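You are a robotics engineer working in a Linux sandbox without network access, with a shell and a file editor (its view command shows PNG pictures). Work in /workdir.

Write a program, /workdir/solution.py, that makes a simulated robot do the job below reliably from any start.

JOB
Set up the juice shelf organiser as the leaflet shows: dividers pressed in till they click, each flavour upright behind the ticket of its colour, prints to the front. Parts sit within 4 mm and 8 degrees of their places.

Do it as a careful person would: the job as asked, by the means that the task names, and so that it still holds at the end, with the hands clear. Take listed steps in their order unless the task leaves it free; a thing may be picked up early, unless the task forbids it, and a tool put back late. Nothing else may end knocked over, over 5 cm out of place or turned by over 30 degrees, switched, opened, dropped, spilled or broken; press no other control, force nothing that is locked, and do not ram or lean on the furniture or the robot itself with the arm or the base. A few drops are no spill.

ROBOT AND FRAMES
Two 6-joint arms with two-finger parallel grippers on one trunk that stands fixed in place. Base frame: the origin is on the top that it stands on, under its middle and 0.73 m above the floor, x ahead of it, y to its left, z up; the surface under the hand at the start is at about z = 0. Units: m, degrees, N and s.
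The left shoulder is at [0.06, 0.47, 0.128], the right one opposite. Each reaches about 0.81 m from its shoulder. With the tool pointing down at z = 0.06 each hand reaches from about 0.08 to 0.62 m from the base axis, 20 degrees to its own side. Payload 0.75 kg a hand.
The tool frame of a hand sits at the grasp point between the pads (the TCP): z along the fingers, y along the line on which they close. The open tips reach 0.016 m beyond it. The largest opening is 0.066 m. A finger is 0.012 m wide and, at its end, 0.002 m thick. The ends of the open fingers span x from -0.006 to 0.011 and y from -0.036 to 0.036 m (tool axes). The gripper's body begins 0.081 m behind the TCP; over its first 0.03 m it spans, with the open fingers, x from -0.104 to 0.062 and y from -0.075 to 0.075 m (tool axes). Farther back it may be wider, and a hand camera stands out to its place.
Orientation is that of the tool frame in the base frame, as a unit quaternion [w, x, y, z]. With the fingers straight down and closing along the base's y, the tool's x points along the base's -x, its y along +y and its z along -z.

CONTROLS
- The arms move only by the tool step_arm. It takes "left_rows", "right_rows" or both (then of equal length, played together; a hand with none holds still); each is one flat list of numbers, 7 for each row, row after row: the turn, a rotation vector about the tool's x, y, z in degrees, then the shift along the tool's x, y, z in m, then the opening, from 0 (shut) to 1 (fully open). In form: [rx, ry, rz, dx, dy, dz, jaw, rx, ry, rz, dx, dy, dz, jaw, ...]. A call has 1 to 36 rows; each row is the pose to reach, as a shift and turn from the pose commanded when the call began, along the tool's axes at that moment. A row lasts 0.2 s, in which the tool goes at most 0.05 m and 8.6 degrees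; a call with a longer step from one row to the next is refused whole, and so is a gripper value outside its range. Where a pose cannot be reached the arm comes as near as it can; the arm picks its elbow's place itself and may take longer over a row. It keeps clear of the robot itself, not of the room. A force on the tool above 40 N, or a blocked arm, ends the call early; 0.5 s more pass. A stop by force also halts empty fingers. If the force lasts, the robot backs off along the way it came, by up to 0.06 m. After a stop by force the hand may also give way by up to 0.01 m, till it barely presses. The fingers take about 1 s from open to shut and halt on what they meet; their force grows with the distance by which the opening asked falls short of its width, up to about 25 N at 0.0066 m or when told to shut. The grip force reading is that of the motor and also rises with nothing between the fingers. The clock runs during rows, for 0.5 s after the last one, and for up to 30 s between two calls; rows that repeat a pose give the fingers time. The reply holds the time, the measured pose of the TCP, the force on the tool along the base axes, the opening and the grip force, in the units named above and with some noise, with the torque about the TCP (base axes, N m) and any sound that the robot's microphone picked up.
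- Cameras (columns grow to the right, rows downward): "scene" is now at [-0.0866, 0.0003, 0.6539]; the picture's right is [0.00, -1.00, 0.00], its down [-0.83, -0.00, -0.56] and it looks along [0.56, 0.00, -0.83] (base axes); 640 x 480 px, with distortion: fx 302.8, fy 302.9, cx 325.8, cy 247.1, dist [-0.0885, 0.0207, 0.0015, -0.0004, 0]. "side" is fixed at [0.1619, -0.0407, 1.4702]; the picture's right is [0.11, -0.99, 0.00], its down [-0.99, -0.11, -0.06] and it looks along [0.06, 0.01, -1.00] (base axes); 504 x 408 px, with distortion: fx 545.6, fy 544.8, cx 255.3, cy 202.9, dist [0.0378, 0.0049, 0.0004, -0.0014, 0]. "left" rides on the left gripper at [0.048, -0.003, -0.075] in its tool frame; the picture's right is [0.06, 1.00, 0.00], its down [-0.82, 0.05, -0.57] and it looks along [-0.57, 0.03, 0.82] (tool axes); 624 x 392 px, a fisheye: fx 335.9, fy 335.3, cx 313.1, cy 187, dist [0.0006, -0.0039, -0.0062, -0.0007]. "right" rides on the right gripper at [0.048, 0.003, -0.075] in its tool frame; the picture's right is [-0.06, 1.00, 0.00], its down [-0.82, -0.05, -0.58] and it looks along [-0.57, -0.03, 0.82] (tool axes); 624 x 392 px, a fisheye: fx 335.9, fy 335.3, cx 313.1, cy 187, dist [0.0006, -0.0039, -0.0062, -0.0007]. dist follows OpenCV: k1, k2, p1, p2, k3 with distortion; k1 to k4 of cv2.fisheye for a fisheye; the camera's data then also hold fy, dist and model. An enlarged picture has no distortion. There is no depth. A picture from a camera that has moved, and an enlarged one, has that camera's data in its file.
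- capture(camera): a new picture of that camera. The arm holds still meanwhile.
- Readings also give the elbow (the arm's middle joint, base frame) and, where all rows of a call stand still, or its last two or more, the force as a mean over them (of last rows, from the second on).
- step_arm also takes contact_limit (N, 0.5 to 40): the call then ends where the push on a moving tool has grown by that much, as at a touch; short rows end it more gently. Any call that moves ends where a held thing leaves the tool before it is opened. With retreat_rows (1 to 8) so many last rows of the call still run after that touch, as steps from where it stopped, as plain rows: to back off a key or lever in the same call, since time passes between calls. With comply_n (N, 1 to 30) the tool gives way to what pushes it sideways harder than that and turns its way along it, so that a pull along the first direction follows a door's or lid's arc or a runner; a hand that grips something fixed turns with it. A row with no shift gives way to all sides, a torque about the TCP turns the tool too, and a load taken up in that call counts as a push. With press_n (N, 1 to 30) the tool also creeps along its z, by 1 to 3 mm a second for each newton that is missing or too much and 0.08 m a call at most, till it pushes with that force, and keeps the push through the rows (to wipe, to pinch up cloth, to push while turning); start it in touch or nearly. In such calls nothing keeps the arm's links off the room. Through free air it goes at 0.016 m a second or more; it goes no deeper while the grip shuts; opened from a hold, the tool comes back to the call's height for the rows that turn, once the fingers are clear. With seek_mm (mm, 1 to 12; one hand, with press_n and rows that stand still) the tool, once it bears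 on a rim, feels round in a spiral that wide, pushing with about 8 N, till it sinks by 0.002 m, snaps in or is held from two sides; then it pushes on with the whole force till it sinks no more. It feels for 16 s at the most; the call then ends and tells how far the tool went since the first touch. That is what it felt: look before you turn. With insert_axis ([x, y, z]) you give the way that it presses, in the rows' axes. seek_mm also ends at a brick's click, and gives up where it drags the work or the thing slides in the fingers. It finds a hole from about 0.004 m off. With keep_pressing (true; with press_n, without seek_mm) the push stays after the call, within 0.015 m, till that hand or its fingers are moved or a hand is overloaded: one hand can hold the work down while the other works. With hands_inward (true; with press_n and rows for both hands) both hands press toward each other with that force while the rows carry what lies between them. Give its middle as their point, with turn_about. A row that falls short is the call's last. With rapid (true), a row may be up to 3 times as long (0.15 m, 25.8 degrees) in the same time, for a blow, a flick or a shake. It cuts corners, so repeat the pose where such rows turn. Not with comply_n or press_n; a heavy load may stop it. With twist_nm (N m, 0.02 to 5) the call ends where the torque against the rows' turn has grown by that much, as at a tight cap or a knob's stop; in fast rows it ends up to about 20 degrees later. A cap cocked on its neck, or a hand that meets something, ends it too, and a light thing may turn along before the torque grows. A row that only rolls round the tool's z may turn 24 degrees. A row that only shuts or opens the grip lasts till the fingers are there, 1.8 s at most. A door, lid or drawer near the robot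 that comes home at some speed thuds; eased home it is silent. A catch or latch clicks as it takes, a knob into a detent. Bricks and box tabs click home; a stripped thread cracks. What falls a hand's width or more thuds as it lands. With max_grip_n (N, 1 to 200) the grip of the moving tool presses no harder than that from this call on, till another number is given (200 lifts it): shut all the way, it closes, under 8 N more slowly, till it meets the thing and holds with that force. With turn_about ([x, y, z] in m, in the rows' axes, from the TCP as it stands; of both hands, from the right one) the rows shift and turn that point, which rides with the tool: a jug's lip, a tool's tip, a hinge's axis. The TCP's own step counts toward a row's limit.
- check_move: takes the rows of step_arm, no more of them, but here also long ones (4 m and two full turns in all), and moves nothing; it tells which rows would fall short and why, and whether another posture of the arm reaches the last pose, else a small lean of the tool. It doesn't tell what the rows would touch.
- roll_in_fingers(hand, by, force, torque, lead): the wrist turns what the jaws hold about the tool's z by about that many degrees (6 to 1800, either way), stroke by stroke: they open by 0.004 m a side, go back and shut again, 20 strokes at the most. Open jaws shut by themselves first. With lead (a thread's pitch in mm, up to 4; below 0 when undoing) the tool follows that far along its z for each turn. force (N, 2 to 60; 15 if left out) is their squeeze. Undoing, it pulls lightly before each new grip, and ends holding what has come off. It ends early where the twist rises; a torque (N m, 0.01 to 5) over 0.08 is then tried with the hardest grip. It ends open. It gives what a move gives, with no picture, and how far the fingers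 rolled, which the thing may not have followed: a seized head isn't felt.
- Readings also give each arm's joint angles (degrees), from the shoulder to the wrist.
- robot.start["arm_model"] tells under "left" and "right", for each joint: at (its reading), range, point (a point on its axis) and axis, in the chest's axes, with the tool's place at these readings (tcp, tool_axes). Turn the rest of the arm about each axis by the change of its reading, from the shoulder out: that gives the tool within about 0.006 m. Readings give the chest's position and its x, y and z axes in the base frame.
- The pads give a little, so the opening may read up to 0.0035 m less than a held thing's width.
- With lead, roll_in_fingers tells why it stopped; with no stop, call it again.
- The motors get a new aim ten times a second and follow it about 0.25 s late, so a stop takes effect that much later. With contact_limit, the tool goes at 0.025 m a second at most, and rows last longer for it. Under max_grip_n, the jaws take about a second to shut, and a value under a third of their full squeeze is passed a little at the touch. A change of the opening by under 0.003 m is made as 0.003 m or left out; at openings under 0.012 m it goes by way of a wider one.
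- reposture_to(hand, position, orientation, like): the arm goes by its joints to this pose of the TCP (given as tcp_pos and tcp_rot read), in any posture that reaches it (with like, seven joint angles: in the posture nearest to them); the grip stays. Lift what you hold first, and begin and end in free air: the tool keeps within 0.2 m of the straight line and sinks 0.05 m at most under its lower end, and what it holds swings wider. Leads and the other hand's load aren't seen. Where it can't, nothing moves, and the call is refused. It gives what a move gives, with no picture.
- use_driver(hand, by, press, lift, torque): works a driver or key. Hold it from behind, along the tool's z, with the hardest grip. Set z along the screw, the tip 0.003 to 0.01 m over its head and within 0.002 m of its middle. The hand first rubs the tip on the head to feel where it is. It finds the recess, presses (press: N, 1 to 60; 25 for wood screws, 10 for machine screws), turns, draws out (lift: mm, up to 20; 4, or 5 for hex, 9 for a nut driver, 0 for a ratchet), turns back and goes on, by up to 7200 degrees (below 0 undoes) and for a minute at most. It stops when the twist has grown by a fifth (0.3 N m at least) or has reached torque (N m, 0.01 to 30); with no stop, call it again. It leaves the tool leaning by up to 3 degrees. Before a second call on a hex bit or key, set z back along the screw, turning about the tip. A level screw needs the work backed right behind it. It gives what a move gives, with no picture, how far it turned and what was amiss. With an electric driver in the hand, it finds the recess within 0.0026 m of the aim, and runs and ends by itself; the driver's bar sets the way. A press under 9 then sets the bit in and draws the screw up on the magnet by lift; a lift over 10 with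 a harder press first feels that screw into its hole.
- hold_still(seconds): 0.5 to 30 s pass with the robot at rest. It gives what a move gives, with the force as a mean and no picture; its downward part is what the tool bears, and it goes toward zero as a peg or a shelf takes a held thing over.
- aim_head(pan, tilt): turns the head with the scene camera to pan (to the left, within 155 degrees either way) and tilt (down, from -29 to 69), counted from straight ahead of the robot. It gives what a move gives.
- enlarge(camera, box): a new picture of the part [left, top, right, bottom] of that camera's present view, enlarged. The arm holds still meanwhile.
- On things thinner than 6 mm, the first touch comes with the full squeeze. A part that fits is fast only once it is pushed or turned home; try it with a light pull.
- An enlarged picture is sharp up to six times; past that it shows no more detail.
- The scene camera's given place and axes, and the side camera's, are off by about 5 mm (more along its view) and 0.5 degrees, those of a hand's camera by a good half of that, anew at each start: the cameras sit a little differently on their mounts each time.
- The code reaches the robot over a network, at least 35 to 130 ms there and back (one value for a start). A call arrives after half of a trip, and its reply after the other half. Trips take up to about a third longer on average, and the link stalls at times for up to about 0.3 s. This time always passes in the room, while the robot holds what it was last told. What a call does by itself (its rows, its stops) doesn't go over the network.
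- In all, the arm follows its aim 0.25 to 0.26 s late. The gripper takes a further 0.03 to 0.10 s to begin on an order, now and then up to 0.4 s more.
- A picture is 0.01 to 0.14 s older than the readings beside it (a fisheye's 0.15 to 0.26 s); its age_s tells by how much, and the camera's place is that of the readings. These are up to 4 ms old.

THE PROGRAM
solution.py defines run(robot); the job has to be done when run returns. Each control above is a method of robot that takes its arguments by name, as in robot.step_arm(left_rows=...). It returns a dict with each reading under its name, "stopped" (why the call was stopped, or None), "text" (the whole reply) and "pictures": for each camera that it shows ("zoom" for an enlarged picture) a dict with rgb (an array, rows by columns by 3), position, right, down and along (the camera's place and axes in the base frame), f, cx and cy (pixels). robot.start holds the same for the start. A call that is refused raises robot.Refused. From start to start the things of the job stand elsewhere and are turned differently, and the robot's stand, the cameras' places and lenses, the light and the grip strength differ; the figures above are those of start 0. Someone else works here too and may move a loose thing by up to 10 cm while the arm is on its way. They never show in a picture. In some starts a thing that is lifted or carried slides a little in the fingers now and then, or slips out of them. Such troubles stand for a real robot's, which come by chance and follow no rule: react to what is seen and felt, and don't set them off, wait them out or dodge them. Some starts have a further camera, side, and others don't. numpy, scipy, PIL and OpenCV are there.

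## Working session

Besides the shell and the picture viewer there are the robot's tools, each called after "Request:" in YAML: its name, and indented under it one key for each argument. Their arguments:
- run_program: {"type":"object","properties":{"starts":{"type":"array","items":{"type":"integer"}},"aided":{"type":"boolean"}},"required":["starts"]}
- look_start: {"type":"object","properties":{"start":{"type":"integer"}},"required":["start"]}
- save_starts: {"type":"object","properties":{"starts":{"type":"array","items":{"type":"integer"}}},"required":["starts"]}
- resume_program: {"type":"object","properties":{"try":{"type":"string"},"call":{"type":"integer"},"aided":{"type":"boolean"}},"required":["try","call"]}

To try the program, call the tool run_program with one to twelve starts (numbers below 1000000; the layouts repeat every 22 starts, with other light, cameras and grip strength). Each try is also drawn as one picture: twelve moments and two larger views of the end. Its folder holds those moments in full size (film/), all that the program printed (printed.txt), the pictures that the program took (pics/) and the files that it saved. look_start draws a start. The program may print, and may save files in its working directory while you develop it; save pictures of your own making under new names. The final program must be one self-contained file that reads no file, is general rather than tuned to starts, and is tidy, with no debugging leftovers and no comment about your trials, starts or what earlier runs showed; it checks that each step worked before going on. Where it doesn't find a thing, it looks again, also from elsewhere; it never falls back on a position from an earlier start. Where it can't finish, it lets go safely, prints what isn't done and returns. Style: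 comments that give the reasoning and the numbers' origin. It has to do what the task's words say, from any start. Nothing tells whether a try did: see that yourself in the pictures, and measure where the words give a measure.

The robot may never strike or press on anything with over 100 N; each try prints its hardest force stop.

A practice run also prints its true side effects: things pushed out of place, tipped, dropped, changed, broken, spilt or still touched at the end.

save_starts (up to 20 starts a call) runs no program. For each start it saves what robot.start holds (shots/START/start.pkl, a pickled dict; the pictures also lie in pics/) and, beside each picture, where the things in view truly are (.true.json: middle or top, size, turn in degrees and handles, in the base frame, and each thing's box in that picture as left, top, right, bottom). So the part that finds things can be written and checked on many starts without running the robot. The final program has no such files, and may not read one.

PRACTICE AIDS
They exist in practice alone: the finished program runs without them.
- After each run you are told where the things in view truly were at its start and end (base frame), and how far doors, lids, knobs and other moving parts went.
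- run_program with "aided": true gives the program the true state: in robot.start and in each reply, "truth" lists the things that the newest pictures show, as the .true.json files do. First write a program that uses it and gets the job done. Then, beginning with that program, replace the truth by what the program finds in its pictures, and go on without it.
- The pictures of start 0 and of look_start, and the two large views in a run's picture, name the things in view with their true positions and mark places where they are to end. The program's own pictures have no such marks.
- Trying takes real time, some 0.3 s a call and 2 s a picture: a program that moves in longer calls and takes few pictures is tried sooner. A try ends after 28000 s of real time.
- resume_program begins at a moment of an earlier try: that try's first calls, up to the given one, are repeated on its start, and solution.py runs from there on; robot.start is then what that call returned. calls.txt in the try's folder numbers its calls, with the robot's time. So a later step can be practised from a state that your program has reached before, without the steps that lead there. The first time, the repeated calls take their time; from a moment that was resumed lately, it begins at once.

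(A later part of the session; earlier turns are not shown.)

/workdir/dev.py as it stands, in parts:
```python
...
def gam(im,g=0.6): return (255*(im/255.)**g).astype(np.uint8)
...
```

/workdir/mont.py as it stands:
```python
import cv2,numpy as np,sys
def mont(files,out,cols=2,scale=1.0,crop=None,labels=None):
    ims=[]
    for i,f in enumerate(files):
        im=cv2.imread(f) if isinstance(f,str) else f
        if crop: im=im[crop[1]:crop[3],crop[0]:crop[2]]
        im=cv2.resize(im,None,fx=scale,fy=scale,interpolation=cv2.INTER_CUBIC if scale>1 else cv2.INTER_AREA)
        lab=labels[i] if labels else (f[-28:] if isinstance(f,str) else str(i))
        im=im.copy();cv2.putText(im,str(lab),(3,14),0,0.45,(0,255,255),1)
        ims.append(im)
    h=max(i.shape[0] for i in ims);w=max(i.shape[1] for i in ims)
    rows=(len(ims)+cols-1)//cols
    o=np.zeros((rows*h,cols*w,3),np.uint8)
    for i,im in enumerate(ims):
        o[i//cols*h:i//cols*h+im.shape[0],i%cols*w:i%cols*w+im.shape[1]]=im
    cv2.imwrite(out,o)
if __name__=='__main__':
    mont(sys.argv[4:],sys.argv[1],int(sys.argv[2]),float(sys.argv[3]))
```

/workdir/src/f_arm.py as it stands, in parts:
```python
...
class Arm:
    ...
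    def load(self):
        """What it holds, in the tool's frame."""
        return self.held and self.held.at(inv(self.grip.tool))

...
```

Request:
run_program:
  starts: [122,123,124,125]

```text
start 122: the program ran to its end; ended at 1250 s after 581 calls; force stops 0; side effects: none; picture: runs/051_start122/film.png
truly, at the start (base frame, m): lane deck middle [0.343, 0.044, 0.008], turned -80.0 degrees; back stop middle [0.574, 0.324, 0.014], turned 69.0 degrees; back stop middle [0.327, 0.332, 0.044], turned -76.0 degrees; back stop middle [0.344, 0.27, 0.046], turned -90.0 degrees; guava shelf ticket middle [0.265, 0.28, 0.031], turned -90.0 degrees; litchi shelf ticket middle [0.265, 0.43, 0.031], turned -90.0 degrees; orange shelf ticket middle [0.265, 0.355, 0.031], turned -90.0 degrees; guava drink carton middle [0.295, -0.451, 0.019], turned -178.0 degrees; litchi drink carton middle [0.129, -0.293, 0.06], turned -134.0 degrees; orange drink carton middle [0.165, -0.173, 0.06], turned 60.0 degrees; guava drink carton middle [0.52, -0.296, 0.068], turned 71.0 degrees; litchi drink carton middle [0.324, -0.289, 0.068], turned 171.0 degrees; orange drink carton middle [0.36, -0.364, 0.068], turned -172.0 degrees; lane divider middle [0.435, 0.46, 0.034], turned -90.0 degrees; lane divider middle [0.435, 0.424, 0.034], turned -90.0 degrees; lane divider middle [0.435, 0.388, 0.034], turned -90.0 degrees
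truly, at the end (base frame, m): lane deck middle [0.228, 0.004, 0.008], turned 180.0 degrees; back stop middle [0.162, -0.031, 0.042], turned -180.0 degrees; back stop middle [0.228, -0.031, 0.042], turned 180.0 degrees; back stop middle [0.294, -0.031, 0.042], turned -179.0 degrees; guava shelf ticket middle [0.294, 0.07, 0.027], turned 180.0 degrees; litchi shelf ticket middle [0.229, 0.07, 0.027], turned 180.0 degrees; orange shelf ticket middle [0.163, 0.07, 0.027], turned 180.0 degrees; guava drink carton middle [0.294, 0.047, 0.076], turned -180.0 degrees; litchi drink carton middle [0.228, 0.045, 0.076], turned -180.0 degrees; orange drink carton middle [0.164, 0.006, 0.076], turned 179.0 degrees; guava drink carton middle [0.294, 0.005, 0.076], turned -180.0 degrees; litchi drink carton middle [0.228, 0.005, 0.076], turned 180.0 degrees; orange drink carton middle [0.164, 0.046, 0.076], turned 179.0 degrees; lane divider middle [0.129, 0.004, 0.03], turned 180.0 degrees; lane divider middle [0.195, 0.004, 0.03], turned -180.0 degrees; lane divider middle [0.261, 0.004, 0.03], turned 180.0 degrees
The organiser is set up.

start 123: the program ran to its end; ended at 1404 s after 693 calls; force stops 0; side effects: none; picture: runs/051_start123/film.png
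truly, at the start (base frame, m): lane deck middle [0.288, 0.062, 0.008], turned 16.0 degrees; back stop middle [0.454, 0.262, 0.044], turned -105.0 degrees; back stop middle [0.405, 0.351, 0.042], turned -68.0 degrees; back stop middle [0.335, 0.206, 0.036], turned -161.0 degrees; guava shelf ticket middle [0.251, 0.288, 0.031], turned -82.0 degrees; litchi shelf ticket middle [0.229, 0.436, 0.031], turned -82.0 degrees; orange shelf ticket middle [0.24, 0.362, 0.031], turned -82.0 degrees; guava drink carton middle [0.279, -0.152, 0.068], turned 138.0 degrees; litchi drink carton middle [0.228, -0.312, 0.068], turned -169.0 degrees; orange drink carton middle [0.074, -0.143, 0.06], turned 64.0 degrees; guava drink carton middle [0.511, -0.331, 0.068], turned -169.0 degrees; litchi drink carton middle [0.375, -0.346, 0.068], turned -20.0 degrees; orange drink carton middle [0.492, -0.18, 0.068], turned 70.0 degrees; lane divider middle [0.393, 0.491, 0.034], turned -82.0 degrees; lane divider middle [0.398, 0.455, 0.034], turned -82.0 degrees; lane divider middle [0.403, 0.419, 0.034], turned -82.0 degrees
truly, at the end (base frame, m): lane deck middle [0.236, 0.04, 0.008], turned 8.0 degrees; back stop middle [0.165, 0.066, 0.042], turned 8.0 degrees; back stop middle [0.231, 0.075, 0.042], turned 8.0 degrees; back stop middle [0.296, 0.084, 0.042], turned 8.0 degrees; guava shelf ticket middle [0.179, -0.035, 0.027], turned 8.0 degrees; litchi shelf ticket middle [0.245, -0.026, 0.027], turned 8.0 degrees; orange shelf ticket middle [0.31, -0.016, 0.027], turned 8.0 degrees; guava drink carton middle [0.171, 0.031, 0.076], turned 8.0 degrees; litchi drink carton middle [0.236, 0.04, 0.076], turned 7.0 degrees; orange drink carton middle [0.3, 0.048, 0.076], turned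 8.0 degrees; guava drink carton middle [0.175, -0.01, 0.076], turned 8.0 degrees; litchi drink carton middle [0.242, -0.002, 0.076], turned 9.0 degrees; orange drink carton middle [0.306, 0.007, 0.076], turned 9.0 degrees; lane divider middle [0.268, 0.045, 0.03], turned -172.0 degrees; lane divider middle [0.203, 0.035, 0.03], turned -172.0 degrees; lane divider middle [0.138, 0.026, 0.03], turned -172.0 degrees
The organiser is set up.

start 124: the program ran to its end; ended at 1720 s after 791 calls; force stops 0; side effects: none; picture: runs/051_start124/film.png
truly, at the start (base frame, m): lane deck middle [0.375, -0.048, 0.008], turned 157.0 degrees; back stop middle [0.441, 0.231, 0.042], turned 177.0 degrees; back stop middle [0.362, 0.147, 0.045], turned -117.0 degrees; back stop middle [0.331, 0.232, 0.041], turned -177.0 degrees; guava shelf ticket middle [0.219, 0.196, 0.031], turned -92.0 degrees; litchi shelf ticket middle [0.224, 0.346, 0.031], turned -92.0 degrees; orange shelf ticket middle [0.221, 0.271, 0.031], turned -92.0 degrees; guava drink carton middle [0.465, -0.514, 0.023], turned 72.0 degrees; litchi drink carton middle [0.19, -0.586, 0.019], turned -27.0 degrees; orange drink carton middle [0.206, -0.255, 0.068], turned 86.0 degrees; guava drink carton middle [0.481, -0.411, 0.068], turned 179.0 degrees; litchi drink carton middle [0.331, -0.355, 0.068], turned 113.0 degrees; orange drink carton middle [0.392, -0.322, 0.068], turned -99.0 degrees; lane divider middle [0.395, 0.37, 0.034], turned -92.0 degrees; lane divider middle [0.394, 0.334, 0.034], turned -92.0 degrees; lane divider middle [0.392, 0.298, 0.034], turned -92.0 degrees
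truly, at the end (base frame, m): lane deck middle [0.231, 0.006, 0.008], turned 172.0 degrees; back stop middle [0.161, -0.02, 0.042], turned 173.0 degrees; back stop middle [0.226, -0.029, 0.042], turned 172.0 degrees; back stop middle [0.292, -0.038, 0.042], turned 172.0 degrees; guava shelf ticket middle [0.305, 0.064, 0.027], turned 172.0 degrees; litchi shelf ticket middle [0.239, 0.071, 0.027], turned 172.0 degrees; orange shelf ticket middle [0.175, 0.082, 0.027], turned 172.0 degrees; guava drink carton middle [0.301, 0.039, 0.076], turned 172.0 degrees; litchi drink carton middle [0.238, 0.047, 0.076], turned 172.0 degrees; orange drink carton middle [0.17, 0.056, 0.076], turned 172.0 degrees; guava drink carton middle [0.297, -0.001, 0.076], turned 171.0 degrees; litchi drink carton middle [0.232, 0.007, 0.076], turned 172.0 degrees; orange drink carton middle [0.167, 0.016, 0.076], turned 172.0 degrees; lane divider middle [0.198, 0.01, 0.03], turned 172.0 degrees; lane divider middle [0.264, 0.002, 0.03], turned 172.0 degrees; lane divider middle [0.329, -0.007, 0.03], turned 172.0 degrees
Looking again: the fingers missed the back stop
Looking again: the back stop isn't where it was
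Looking again: stopped in row 7 (right hand): the held thing left the tool; the commanded pose is now the measured one
The organiser is set up.

start 125: the program ran to its end; ended at 1608 s after 789 calls; force stops 0; side effects: none; picture: runs/051_start125/film.png
truly, at the start (base frame, m): lane deck middle [0.316, 0.031, 0.008], turned -10.0 degrees; back stop middle [0.484, 0.27, 0.046], turned -90.0 degrees; back stop middle [0.325, 0.35, 0.044], turned -59.0 degrees; back stop middle [0.429, 0.32, 0.042], turned 171.0 degrees; guava shelf ticket middle [0.265, 0.28, 0.031], turned -90.0 degrees; litchi shelf ticket middle [0.265, 0.43, 0.031], turned -90.0 degrees; orange shelf ticket middle [0.265, 0.355, 0.031], turned -90.0 degrees; guava drink carton middle [0.241, -0.067, 0.03], turned -169.0 degrees; litchi drink carton middle [0.174, -0.285, 0.06], turned -132.0 degrees; orange drink carton middle [0.131, -0.197, 0.06], turned -41.0 degrees; guava drink carton middle [0.324, -0.262, 0.068], turned 10.0 degrees; litchi drink carton middle [0.477, -0.287, 0.068], turned -120.0 degrees; orange drink carton middle [0.45, -0.395, 0.068], turned 135.0 degrees; lane divider middle [0.435, 0.46, 0.034], turned -90.0 degrees; lane divider middle [0.435, 0.424, 0.034], turned -90.0 degrees; lane divider middle [0.435, 0.388, 0.034], turned -90.0 degrees
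truly, at the end (base frame, m): lane deck middle [0.219, 0.034, 0.008], turned 2.0 degrees; back stop middle [0.152, 0.067, 0.042], turned 2.0 degrees; back stop middle [0.218, 0.069, 0.042], turned 2.0 degrees; back stop middle [0.284, 0.071, 0.042], turned 2.0 degrees; guava shelf ticket middle [0.156, -0.034, 0.027], turned 2.0 degrees; litchi shelf ticket middle [0.221, -0.032, 0.027], turned 2.0 degrees; orange shelf ticket middle [0.287, -0.03, 0.027], turned 2.0 degrees; guava drink carton middle [0.156, -0.009, 0.076], turned 2.0 degrees; litchi drink carton middle [0.22, 0.033, 0.076], turned 2.0 degrees; orange drink carton middle [0.286, 0.036, 0.076], turned 2.0 degrees; guava drink carton middle [0.153, 0.031, 0.076], turned 2.0 degrees; litchi drink carton middle [0.222, -0.008, 0.076], turned 2.0 degrees; orange drink carton middle [0.286, -0.003, 0.076], turned 3.0 degrees; lane divider middle [0.254, 0.035, 0.031], turned -178.0 degrees; lane divider middle [0.186, 0.033, 0.03], turned -179.0 degrees; lane divider middle [0.12, 0.031, 0.03], turned -179.0 degrees
Looking again: the left hand has met something
Looking again: stopped in row 36 (left hand): the held thing left the tool; the commanded pose is now the measured one
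Looking again: the left hand has met something
Looking again: the back stop isn't where it was
The organiser is set up.
```

```bash
cd /workdir && ./ck <<'EOF'
122 228 4 180 294 47 180 228 45 180 164 6 179 294 5 180 228 5 180 164 46 179
123 236 40 8 171 31 8 236 40 7 300 48 8 175 -10 8 242 -2 9 306 7 9
124 231 6 172 301 39 172 238 47 172 170 56 172 297 -1 171 232 7 172 167 16 172
125 219 34 2 156 -9 2 220 33 2 286 36 2 153 31 2 222 -8 2 286 -3 3
EOF
./ends 051; cat runs/051_start125/calls.txt | grep -n -i -e stopped -e click | head -20 | cut -c1-150
```

```text
122 -66/-41:2.0mm,0d 0/-41:0.0mm,0d 66/-1:2.2mm,1d -66/-1:0.0mm,0d 0/-1:0.0mm,0d 66/-41:2.2mm,1d
123 -66/-1:1.2mm,0d 0/-1:1.0mm,1d 66/-1:1.5mm,0d -66/-41:1.4mm,0d 0/-41:1.4mm,1d 66/-41:1.9mm,1d
124 -66/-41:1.9mm,0d 0/-41:1.4mm,0d 66/-41:1.4mm,0d -66/-1:1.3mm,1d 0/-1:0.9mm,0d 66/-1:1.2mm,0d
125 -66/-41:1.6mm,0d 0/-1:1.0mm,0d 66/-1:1.2mm,0d -66/-1:0.3mm,0d 0/-41:1.9mm,0d 66/-41:1.7mm,1d
```

View /workdir/v/ends.jpg

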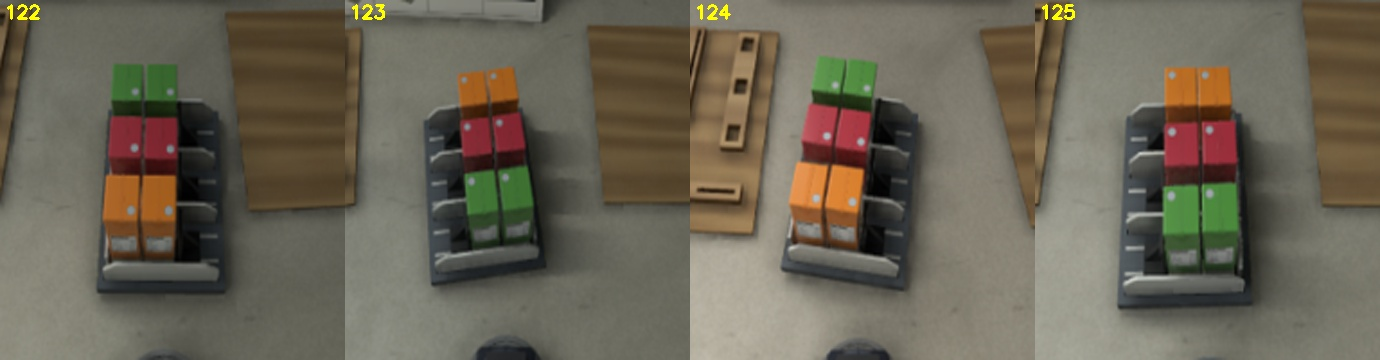

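```bash
cd /workdir && ls runs/051_start125; head -c 600 runs/051_start125/calls.txt; grep -c . runs/051_start125/calls.txt; grep -n -i 'click' runs/051_start125/*.txt | head; grep -n "clicked" src/f_arm.py; grep -h "lane divider" -o -r runs/0[34]*/log.txt | wc -l
```

```text
calls.txt
film
film.png
pics
printed.txt
solution.py
1 1.8 s reposture_to
2 3.7 s reposture_to
3 4.9 s aim_head
4 5.0 s capture
5 5.1 s enlarge
6 5.2 s enlarge
7 5.3 s enlarge
8 5.5 s enlarge
9 5.6 s enlarge
10 5.7 s enlarge
11 5.8 s enlarge
12 5.9 s enlarge
13 6.0 s enlarge
14 6.1 s enlarge
15 6.2 s enlarge
16 6.3 s enlarge
17 27.6 s step_arm
18 35.6 s step_arm
19 37.4 s step_arm
20 37.5 s enlarge
21 45.0 s step_arm
22 45.1 s enlarge
23 50.4 s step_arm
24 50.5 s enlarge
25 56.6 s step_arm
26 56.7 s enlarge
27 61.1 s step_arm
28 61.2 s enlarge
29 65.7 s step_arm
30 65.8 s enlarge
31 70.3 s step_arm
32 71.3 s step_arm
33 77.0 s step_arm
34 77.1 s789
92:        self.jaw, self.clicked = 1.0, False
105:        self.clicked |= any(line.startswith("heard") and ("snap" in line or "click" in line)
0
```

```bash
cd /workdir && grep -h " check divider True" runs/0[34]*/log.txt | grep TRUE | sed 's/.*TRUE \[//; s/\]//' | awk '{print $3, "tilt", $7}' | sort | uniq -c; ls runs/051_start125/film; ls runs/051_start125/pics | wc -l
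```

```text
     98 30.0 tilt 0
00_0s.png
01_57s.png
02_116s.png
03_168s.png
04_249s.png
05_361s.png
06_572s.png
07_791s.png
08_977s.png
09_1142s.png
10_1413s.png
11_1608s.png
492
```

View /workdir/runs/051_start125/film.png

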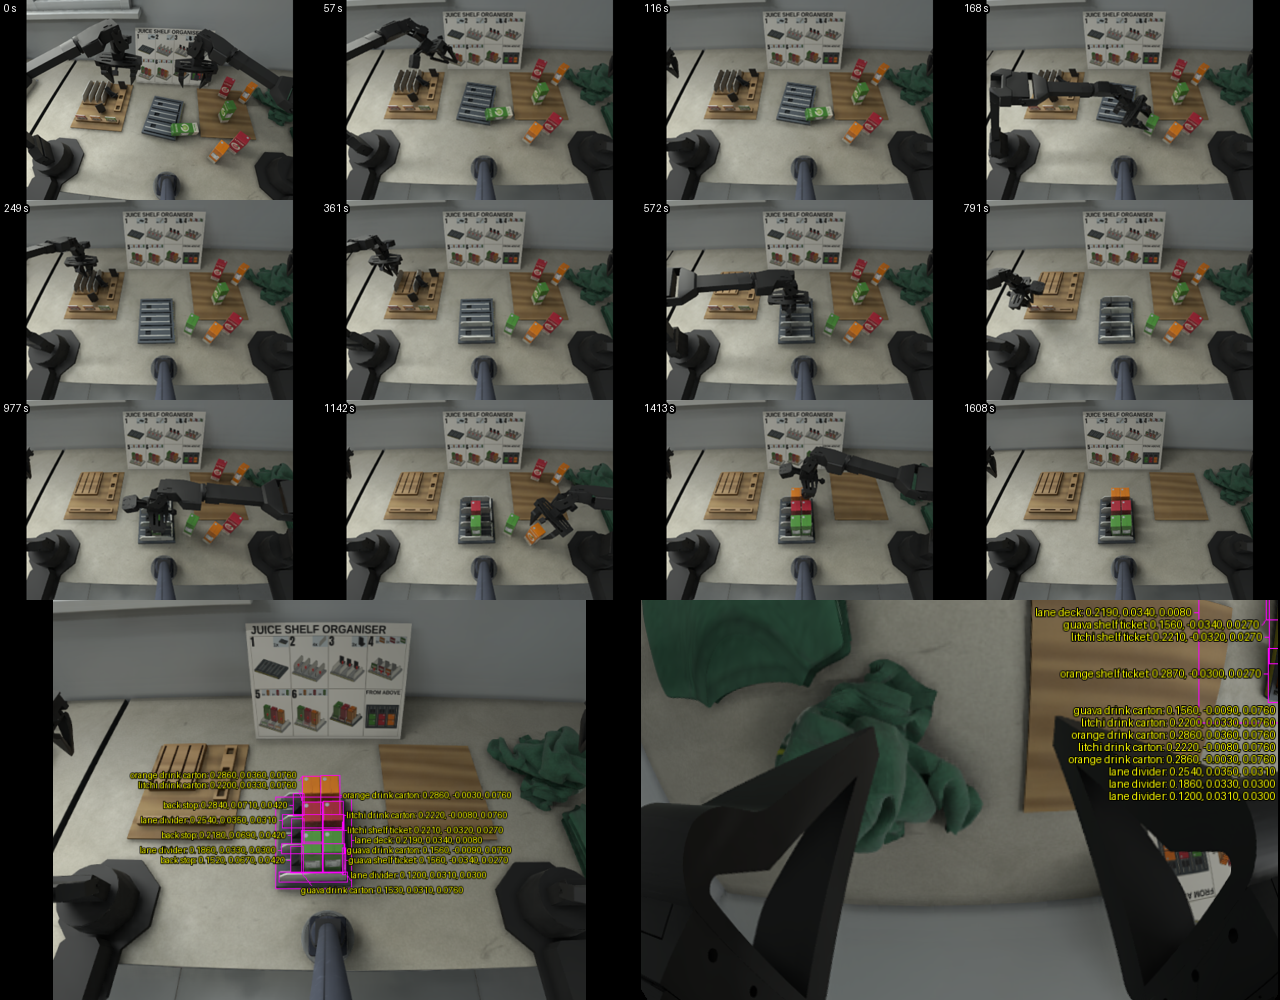

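```bash
cd /workdir && awk '$2>335 && $2<580' runs/051_start125/calls.txt | awk '{printf "%s:%s%s ", $1,int($2),substr($4,1,1)} END{print ""}'; ls runs/051_start125/pics | sed -n '1,4p;120,124p'
```

```text
162:339s 163:342s 164:344s 165:345s 166:347s 167:348e 168:348e 169:356s 170:356e 171:356c 172:358s 173:360s 174:363s 175:365s 176:367s 177:369s 178:371s 179:379s 180:385s 181:386r 182:386e 183:386e 184:387e 185:387e 186:387e 187:387e 188:387e 189:387e 190:387e 191:387e 192:388e 193:388e 194:394s 195:394e 196:394e 197:400s 198:400e 199:400c 200:402s 201:405s 202:407s 203:409s 204:411s 205:413s 206:416s 207:421s 208:421e 209:421e 210:421e 211:421e 212:421e 213:421e 214:421e 215:422e 216:422e 217:422e 218:422e 219:422e 220:428s 221:428e 222:428c 223:430s 224:432s 225:434s 226:437s 227:439s 228:440s 229:443s 230:451s 231:451e 232:451e 233:453s 234:455s 235:457s 236:460s 237:465s 238:467s 239:470s 240:472s 241:474s 242:475s 243:478s 244:478e 245:478e 246:485s 247:485e 248:486c 249:488s 250:490s 251:492s 252:494s 253:497s 254:498s 255:500s 256:508s 257:514s 258:514e 259:514e 260:517s 261:519s 262:521s 263:523s 264:526s 265:529s 266:531s 267:532s 268:534s 269:535e 270:535e 271:543s 272:543e 273:544c 274:546s 275:549s 276:551s 277:553s 278:555s 279:557s 280:559s 281:566s 282:566e 283:566e 284:569s 285:572s 286:574s 287:577s 288:579s 
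000_left.json
000_left.png
000_right.json
000_right.png
155_zoom.png
156_zoom.json
156_zoom.png
169_zoom.json
169_zoom.png
```

```bash
cd /workdir && ./py -c "
from dev import *
ims=[cv2.resize(gam(load(f'runs/051_start125/pics/{n}_zoom.png')['rgb'])[:,:,::-1],(480,360)) for n in (170,195,196)]
cv2.imwrite('v/a.jpg',np.hstack(ims))"; sed -n '/^class Arm/,$p' src/f_arm.py | sed -n '1,215p'
```

```text
class Arm:
    """One arm: where its tool truly is for given readings, and how to bring the readings to wanted values."""
    # How far the motors give under a moment (per kg m), and half of the dead band that friction makes.
    SAG = np.radians([0, 1.7, 0.85, 4, 4, 10])
    BAND = np.radians([0.12, 0.95, 0.4, 0.13, 0.2, 0.2])
    # Spreads of the unknowns: the joints' zeros, the shoulder's place and lean, the links' bending, the tool's seat.
    SPREAD = np.r_[[3 * DEG] * 6, 12 * MM, 12 * MM, 4 * MM, [0.3 * DEG] * 2, [0.8 * DEG] * 4, [MM] * 3, [0.3 * DEG] * 2]

    def __init__(self, robot, hand):
        self.robot, self.hand, self.side = robot, hand, 1 if hand == "left" else -1
        self.shoulder = shift(*np.add(robot.start["arm_model"][hand]["point"][1], robot.start["chest position"]))
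        self.guard = Body(GUARD, shift(*self.shoulder[:2, 3]))
        self.errors, self.sightings = np.zeros(len(self.SPREAD)), []
        self.local = np.eye(4)  # what the last picture showed the model to be off by
        self.camera_error = np.eye(4)
        self.jaw, self.clicked = 1.0, False
        self.held = self.grip = None
        self.way_out = []  # poses that lead back into free air
        self.lead = np.c_[np.zeros(6), self.BAND]  # for each joint: a steady offset, and the dead band
        self.doubt = np.array([np.diag([(0.3 * band) ** 2] * 2) for band in self.BAND])
        self.way = np.zeros(6)
        self.take(robot.start)
        self.aim, self.in_step = self.read, False
        self.fisheye = robot.start["pictures"][hand]
        self.fisheye_mount = inv(self.read) @ camera_pose(self.fisheye)

    def take(self, reply):
        self.reply = reply
        self.clicked |= any(line.startswith("heard") and ("snap" in line or "click" in line)
                            for line in reply["text"].splitlines())
        self.read = pose(Rotation.from_quat(np.roll(reply[self.hand + "_tcp_rot"], -1)).as_matrix(),
                         reply[self.hand + "_tcp_pos"])
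        self.q = joints_for(inv(self.shoulder) @ self.read)
        self.opening = reply[self.hand + "_gripper_width"]

    # -- the model

    def parts(self, errors=None):
        e = self.errors if errors is None else errors
        base = self.shoulder @ pose(rot((e[9], e[10], 0)), e[6:9])
        return base, e[:6], np.r_[0, e[11:15], 0], pose(rot((e[18], e[19], 0)), e[15:18])

    def modelled(self, q, errors=None):
        base, zeros, bending, seat = self.parts(errors)
        return base @ links(q + zeros + bending * loads(q))[3] @ seat

    def tool_at(self, q):
        return self.local @ self.modelled(q)

    @property
    def T(self):
        return self.tool_at(self.q)

    def joints(self, T):
        """The readings at which the tool is truly at T, or None if they are out of range."""
        base, zeros, bending, seat = self.parts()
        true = joints_for(inv(self.local @ base) @ T @ inv(seat))
        q = true - zeros - bending * loads(true - zeros)
        return q if (q >= LOW).all() and (q <= HIGH).all() and true[2] > LOW[2] - 3 * DEG else None

    def spare(self, poses):
        """For an array of the tool's poses, about how far the joints are from the ends of their ranges."""
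        base, zeros, _, _ = self.parts()
        true = joints_for(inv(base) @ poses)
        return np.minimum(np.minimum(true - zeros - LOW, HIGH - true + zeros).min(-1), true[..., 2] - LOW[2] + 3 * DEG)

    def learn(self, q, T, covariance):
        """Adds a sighting of the tool at T for the readings q, and fits the model to all sightings."""
        floor = np.diag([0.25 * MM] * 3 + [0.08 * DEG] * 3) ** 2  # what the model can't describe
        self.sightings.append((q, T, np.linalg.cholesky(np.linalg.inv(covariance + floor)).T))

        def misfit(x):
            return np.concatenate([x] + [W @ between(T, self.modelled(q, x * self.SPREAD)) for q, T, W in self.sightings])

        self.errors = least_squares(misfit, self.errors / self.SPREAD, loss="soft_l1", f_scale=2, max_nfev=12).x * self.SPREAD
        self.local = np.eye(4)

    def arm_bodies(self, q):
        base, zeros, _, _ = self.parts()
        return [Body(shape, base @ T, margin=8 * MM) for shape, T in zip((UPPER_ARM, FOREARM, WRIST), links(q + zeros))]

    def bodies(self):
        """All of the arm as it is now, with its pedestal and what it holds."""
        pedestal = Body(PEDESTAL, shift(*self.parts()[0][:2, 3]), margin=3 * MM)
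        load = [self.load.at(self.T @ self.load.T)] if self.held else []
        return [pedestal] + self.arm_bodies(self.q) + hand_bodies(self.T, self.opening) + load

    @property
    def load(self):
        """What it holds, in the tool's frame."""
        return self.held and self.held.at(inv(self.grip.tool))

    # -- moving

    def aim_for(self, q, way, push=0.0):
        """The pose to command so that the joints come to rest at q, having moved the given way (-1 to 1).
        A push (N) counts as a load that pulls up.  Merely aiming lower would shove outward with half of it."""
        payload = (0.2 if self.held and self.held.shape is CARTON else 0.0) - push / 9.81
        return self.shoulder @ links(q - self.SAG * loads(q, payload) + self.lead[:, 0] + self.lead[:, 1] * way)[3]

    def rows(self, aims):
        moves = [inv(self.aim) @ T for T in aims]
        return {self.hand + "_rows": [float(x) for D in moves for x in (*rotvec(D) / DEG, *D[:3, 3], self.jaw)]}

    def is_barred(self, T):
        """Asks whether the robot's guard keeps the tool from T, in which case that is taken to be wider."""
        answer = self.robot.check_move(**self.rows([self.aim_for(self.joints(T), 0)]))["text"]
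        barred = any(float(short) > 2 * MM for short in re.findall(r"robot's body; short by ([0-9.]+) m", answer))
        self.guard.margin += 5 * MM * barred
        return barred

    def play(self, aims, **options):
        """Commands the poses, one to a row, and returns why it was stopped, if it was."""
        steps = [self.aim]
        for T in aims:
            d = between(steps[-1], T)
            count = math.ceil(max(np.linalg.norm(d[:3]) / 0.048, np.linalg.norm(d[3:]) / (8.3 * DEG), 1))
            steps += [nudge(T, d * (k + 1 - count) / count) for k in range(count)]
        for first in range(1, len(steps), 36):
            self.take(self.robot.step_arm(**self.rows(steps[first:first + 36]), **options))
            self.aim = steps[first:first + 36][-1]
            if self.reply["stopped"]:
                # The robot has changed its commanded pose by an unknown amount; the readings are the best guess.
                self.way = np.zeros(6)
                self.aim, self.in_step = self.aim_for(self.q, self.way), False
                self.doubt[:, 0, 0] += self.BAND ** 2
                return self.reply["stopped"]
        return None

    def reposture(self, q):
        """Goes by the joints, which also makes the robot's commanded pose known again."""
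        self.lead[:, 0], self.way = 0, np.zeros(6)
        T = self.aim_for(q, self.way)
        like = np.insert(np.degrees(q) * [-self.side, 1, 1, -self.side, 1, -self.side], 2, 0)
        self.take(self.robot.reposture_to(hand=self.hand, position=T[:3, 3].tolist(), like=like.tolist(),
                                          orientation=np.roll(Rotation.from_matrix(T[:3, :3]).as_quat(), 1).tolist()))
        self.aim, self.in_step = T, not self.reply["stopped"]

    def follow(self, *legs, speed=0.18, free=True, push=None):
        """Moves along paths of joint angles.  Each joint is led by its dead band while it moves, and let go to the
        band's middle at the end, or it would creep on.  In free air the lead is learned from where it ends.
        With a push (N) the tool isn't let go, but ends bearing straight down that hard."""
        start, aims, last = self.q, [], self.q
        for q in [q for leg, first in zip(legs, [start] + [leg[-1] for leg in legs]) for q in paced([first, *leg], speed)]:
            self.way, last = np.clip(self.way + (q - last) / (0.03 * DEG), -1, 1), q
            aims.append(self.aim_for(q, self.way))
        way = self.way
        if push is None:
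            self.way = np.zeros(6)
            aims += aims[-1:] * 2 + [self.aim_for(last, self.way)]
        else:
            aims += [self.aim_for(last, way, push * share) for share in (0.25, 0.5, 0.75, 1, 1)]
        stopped = self.play(aims)
        if stopped:
            raise Trouble(stopped)
        for k in np.flatnonzero(np.abs(way) > 0.99) if free else ():
            self.doubt[k, 0, 0] += (self.BAND[k] * min(0.25, 0.06 + 0.5 * np.abs(last - start).max())) ** 2
            h = np.array([1, way[k]])
            gain = self.doubt[k] @ h / (h @ self.doubt[k] @ h + (0.02 * DEG + 0.04 * self.BAND[k]) ** 2)
            self.lead[k] += gain * np.clip(last[k] - self.q[k], -self.BAND[k], self.BAND[k])
            self.lead[k, 1] = np.clip(self.lead[k, 1], 0.3 * self.BAND[k], 1.8 * self.BAND[k])
            self.doubt[k] -= np.outer(gain, h @ self.doubt[k])

    def line(self, T, start=None):
        """The joint path of a straight move to T, or None if some of it is out of reach."""
        start = self.T if start is None else start
        d = between(start, T)
        count = 1 + int(max(np.linalg.norm(d[:3]) / 0.012, np.linalg.norm(d[3:]) / (6 * DEG)))
        path = [self.joints(nudge(start, d * (k + 1) / count)) for k in range(count)]
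        if any(q is None for q in path) or np.abs(np.diff(path, axis=0)).max(initial=0) > 40 * DEG:
            return None
        return path

    def go(self, *poses, **options):
        """Straight moves from pose to pose."""
        legs = [self.line(T, start) for start, T in zip((self.T,) + poses, poses)]
        if not all(legs):
            raise Trouble(f"the {self.hand} arm can't reach")
        self.follow(*legs, **options)

    def edge_to(self, T):
        """A straight move in among things.  Friction hides a touch from the force reading, so it goes by stages and
        ends if the tool stays behind when told twice.  The arm gives 1 mm to 1.4 N, so that builds up 30 N at most."""
        start, d = self.T, between(self.T, T)
        count = 1 + int(np.linalg.norm(d[:3]) / 0.014)
        for k in range(count):
            stage = nudge(start, d * (k + 1) / count)
            for _ in range(2):
                self.go(stage, speed=0.04)
                if between(self.T, stage)[:3] @ unit(d[:3]) < 6 * MM:
                    break
            else:
                raise Trouble(f"the {self.hand} hand has met something")

    def settle(self, T, within=MM):
        """Corrects the tool's place till the readings put it at T; height counts half.  Each move scatters by
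        about 0.6 mm, so there is no use in asking for less."""
        for _ in range(4):
            d, q = between(self.T, T), self.joints(T)
            if q is None or np.linalg.norm(d[:3] * [1, 1, 0.5]) < within and np.linalg.norm(d[3:]) < 0.5 * DEG:
                break
            self.follow([q], speed=0.05)

    def fingers(self, opening, newtons=200):
        self.jaw = float(np.clip(opening / FULL_OPENING, 0, 1))
        self.play([self.aim] * 2, max_grip_n=newtons)

    # -- its camera

    def picture(self, point=None, radius=0.0):
        """An enlarged picture around a point, or of the widest square.  Its rig is the tool, as the model has it."""
        height, width = self.fisheye["rgb"].shape[:2]
        middle, half = np.array([width, height]) / 2, height / 2
        if point is not None:
            c = apply(inv(self.T @ self.camera_error @ self.fisheye_mount), point)Traceback (most recent call last):
  File "<string>", line 3, in <module>
    ims=[cv2.resize(gam(load(f'runs/051_start125/pics/{n}_zoom.png')['rgb'])[:,:,::-1],(480,360)) for n in (170,195,196)]
                        ~~~~^^^^^^^^^^^^^^^^^^^^^^^^^^^^^^^^^^^^^^^^
  File "/workdir/dev.py", line 6, in load
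    p=json.load(open(f.replace('.png','.json')))
                ~~~~^^^^^^^^^^^^^^^^^^^^^^^^^^^
FileNotFoundError: [Errno 2] No such file or directory: 'runs/051_start125/pics/195_zoom.json'
```

View /workdir/v/a.jpg

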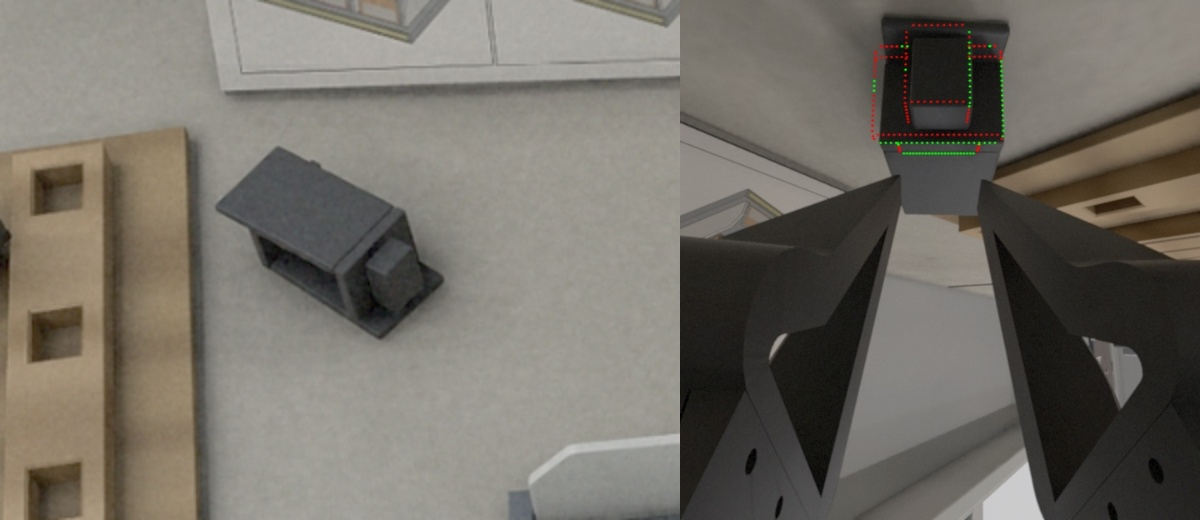

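```bash
cd /workdir && ls runs/051_start125/pics | grep png | tr '\n' ' ' | sed 's/_zoom.png//g' | cut -c1-700
```

```text
000_left.png 000_right.png 000_scene.png 000_side.png 004_scene.png 005 006 007 008 009 010 011 012 013 014 015 016 022 025 028 031 033 036 042 045 047 050 054 057 060 063 076 092 104 105 106 107 108 109 110 111 112 113 114 115 117 129 130 131 132 133 134 135 136 137 138 139 140 142 155 156 169 170 173 185 186 197 198 200 214 215 216 217 218 219 220 221 222 223 224 225 227 228 230 241 242 243 244 245 246 247 248 249 250 251 252 254 265 266 280 281 283 295 296 306 307 310 320 321 330 331 334 336 339 340 341 342 343 344 345 346 347 348 349 350 352 354 365 374 386 387 400 401 403 414 425 426 428 440 455 456 458 468 483 484 486 487 490 501 502 513 519 522 523 525 536 537 550 555 558 559 561 573 
```

```bash
cd /workdir && ./py -c "
from dev import *
ims=[cv2.resize(gam(load(f'runs/051_start125/pics/{n}_zoom.png')['rgb'])[:,:,::-1],(480,360)) for n in (198,227,228)]
cv2.imwrite('v/b.jpg',np.hstack(ims))"
```

```text
(no output)
```

View /workdir/v/b.jpg

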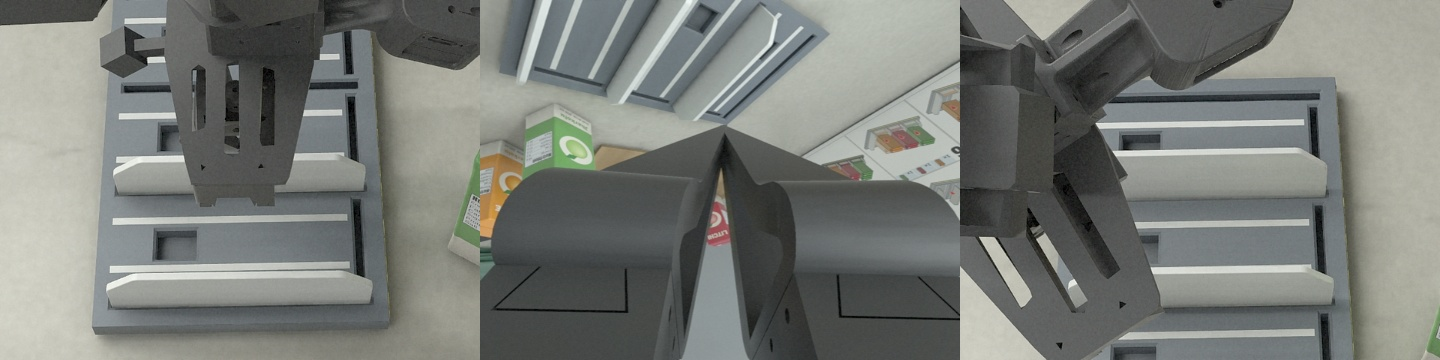

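```bash
cd /workdir && sed -n '/^class Body/,/^class /p' src/b_vision.py | head -32
```

```text
class Body:
    """A shape at a pose.  Moves keep `margin` further from it.  It may ride `on` a flat thing, and be `placed`
    there so exactly that a camera can be matched to it.  A `doubtful` one has been seen only faintly.
    A plate may have `fallen`, and then a ticket is `unread` till its print has shown which way up it is.
    `misses` counts the grips on it that have failed in a row."""
    on, placed, doubtful, fallen, unread, misses = None, False, False, False, False, 0

    def __init__(self, shape, T, name="", tint=None, margin=0.0):
        self.shape, self.T, self.name, self.tint, self.margin = shape, T, name, tint, margin

    def at(self, T):
        return Body(self.shape, T, self.name, self.tint, self.margin)

    @property
    def middle(self):
        return apply(self.T, self.shape.middle)

    @property
    def corners(self):
        return apply(self.T, self.shape.corners)


def hidden(points, eye, bodies, owner=None, pieces=None):
    """Which points lie behind a body, seen from the eye.  A point's own convex piece doesn't count;
    lines are drawn on the first piece."""
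    out = np.zeros(len(points), bool)
    rays = unit(points - eye)
    for body in bodies:
        to = body.middle - eye
        near = np.flatnonzero(~out & (to @ to - np.maximum(rays @ to, 0) ** 2 < body.shape.size ** 2))
        if not len(near):
            continue
```

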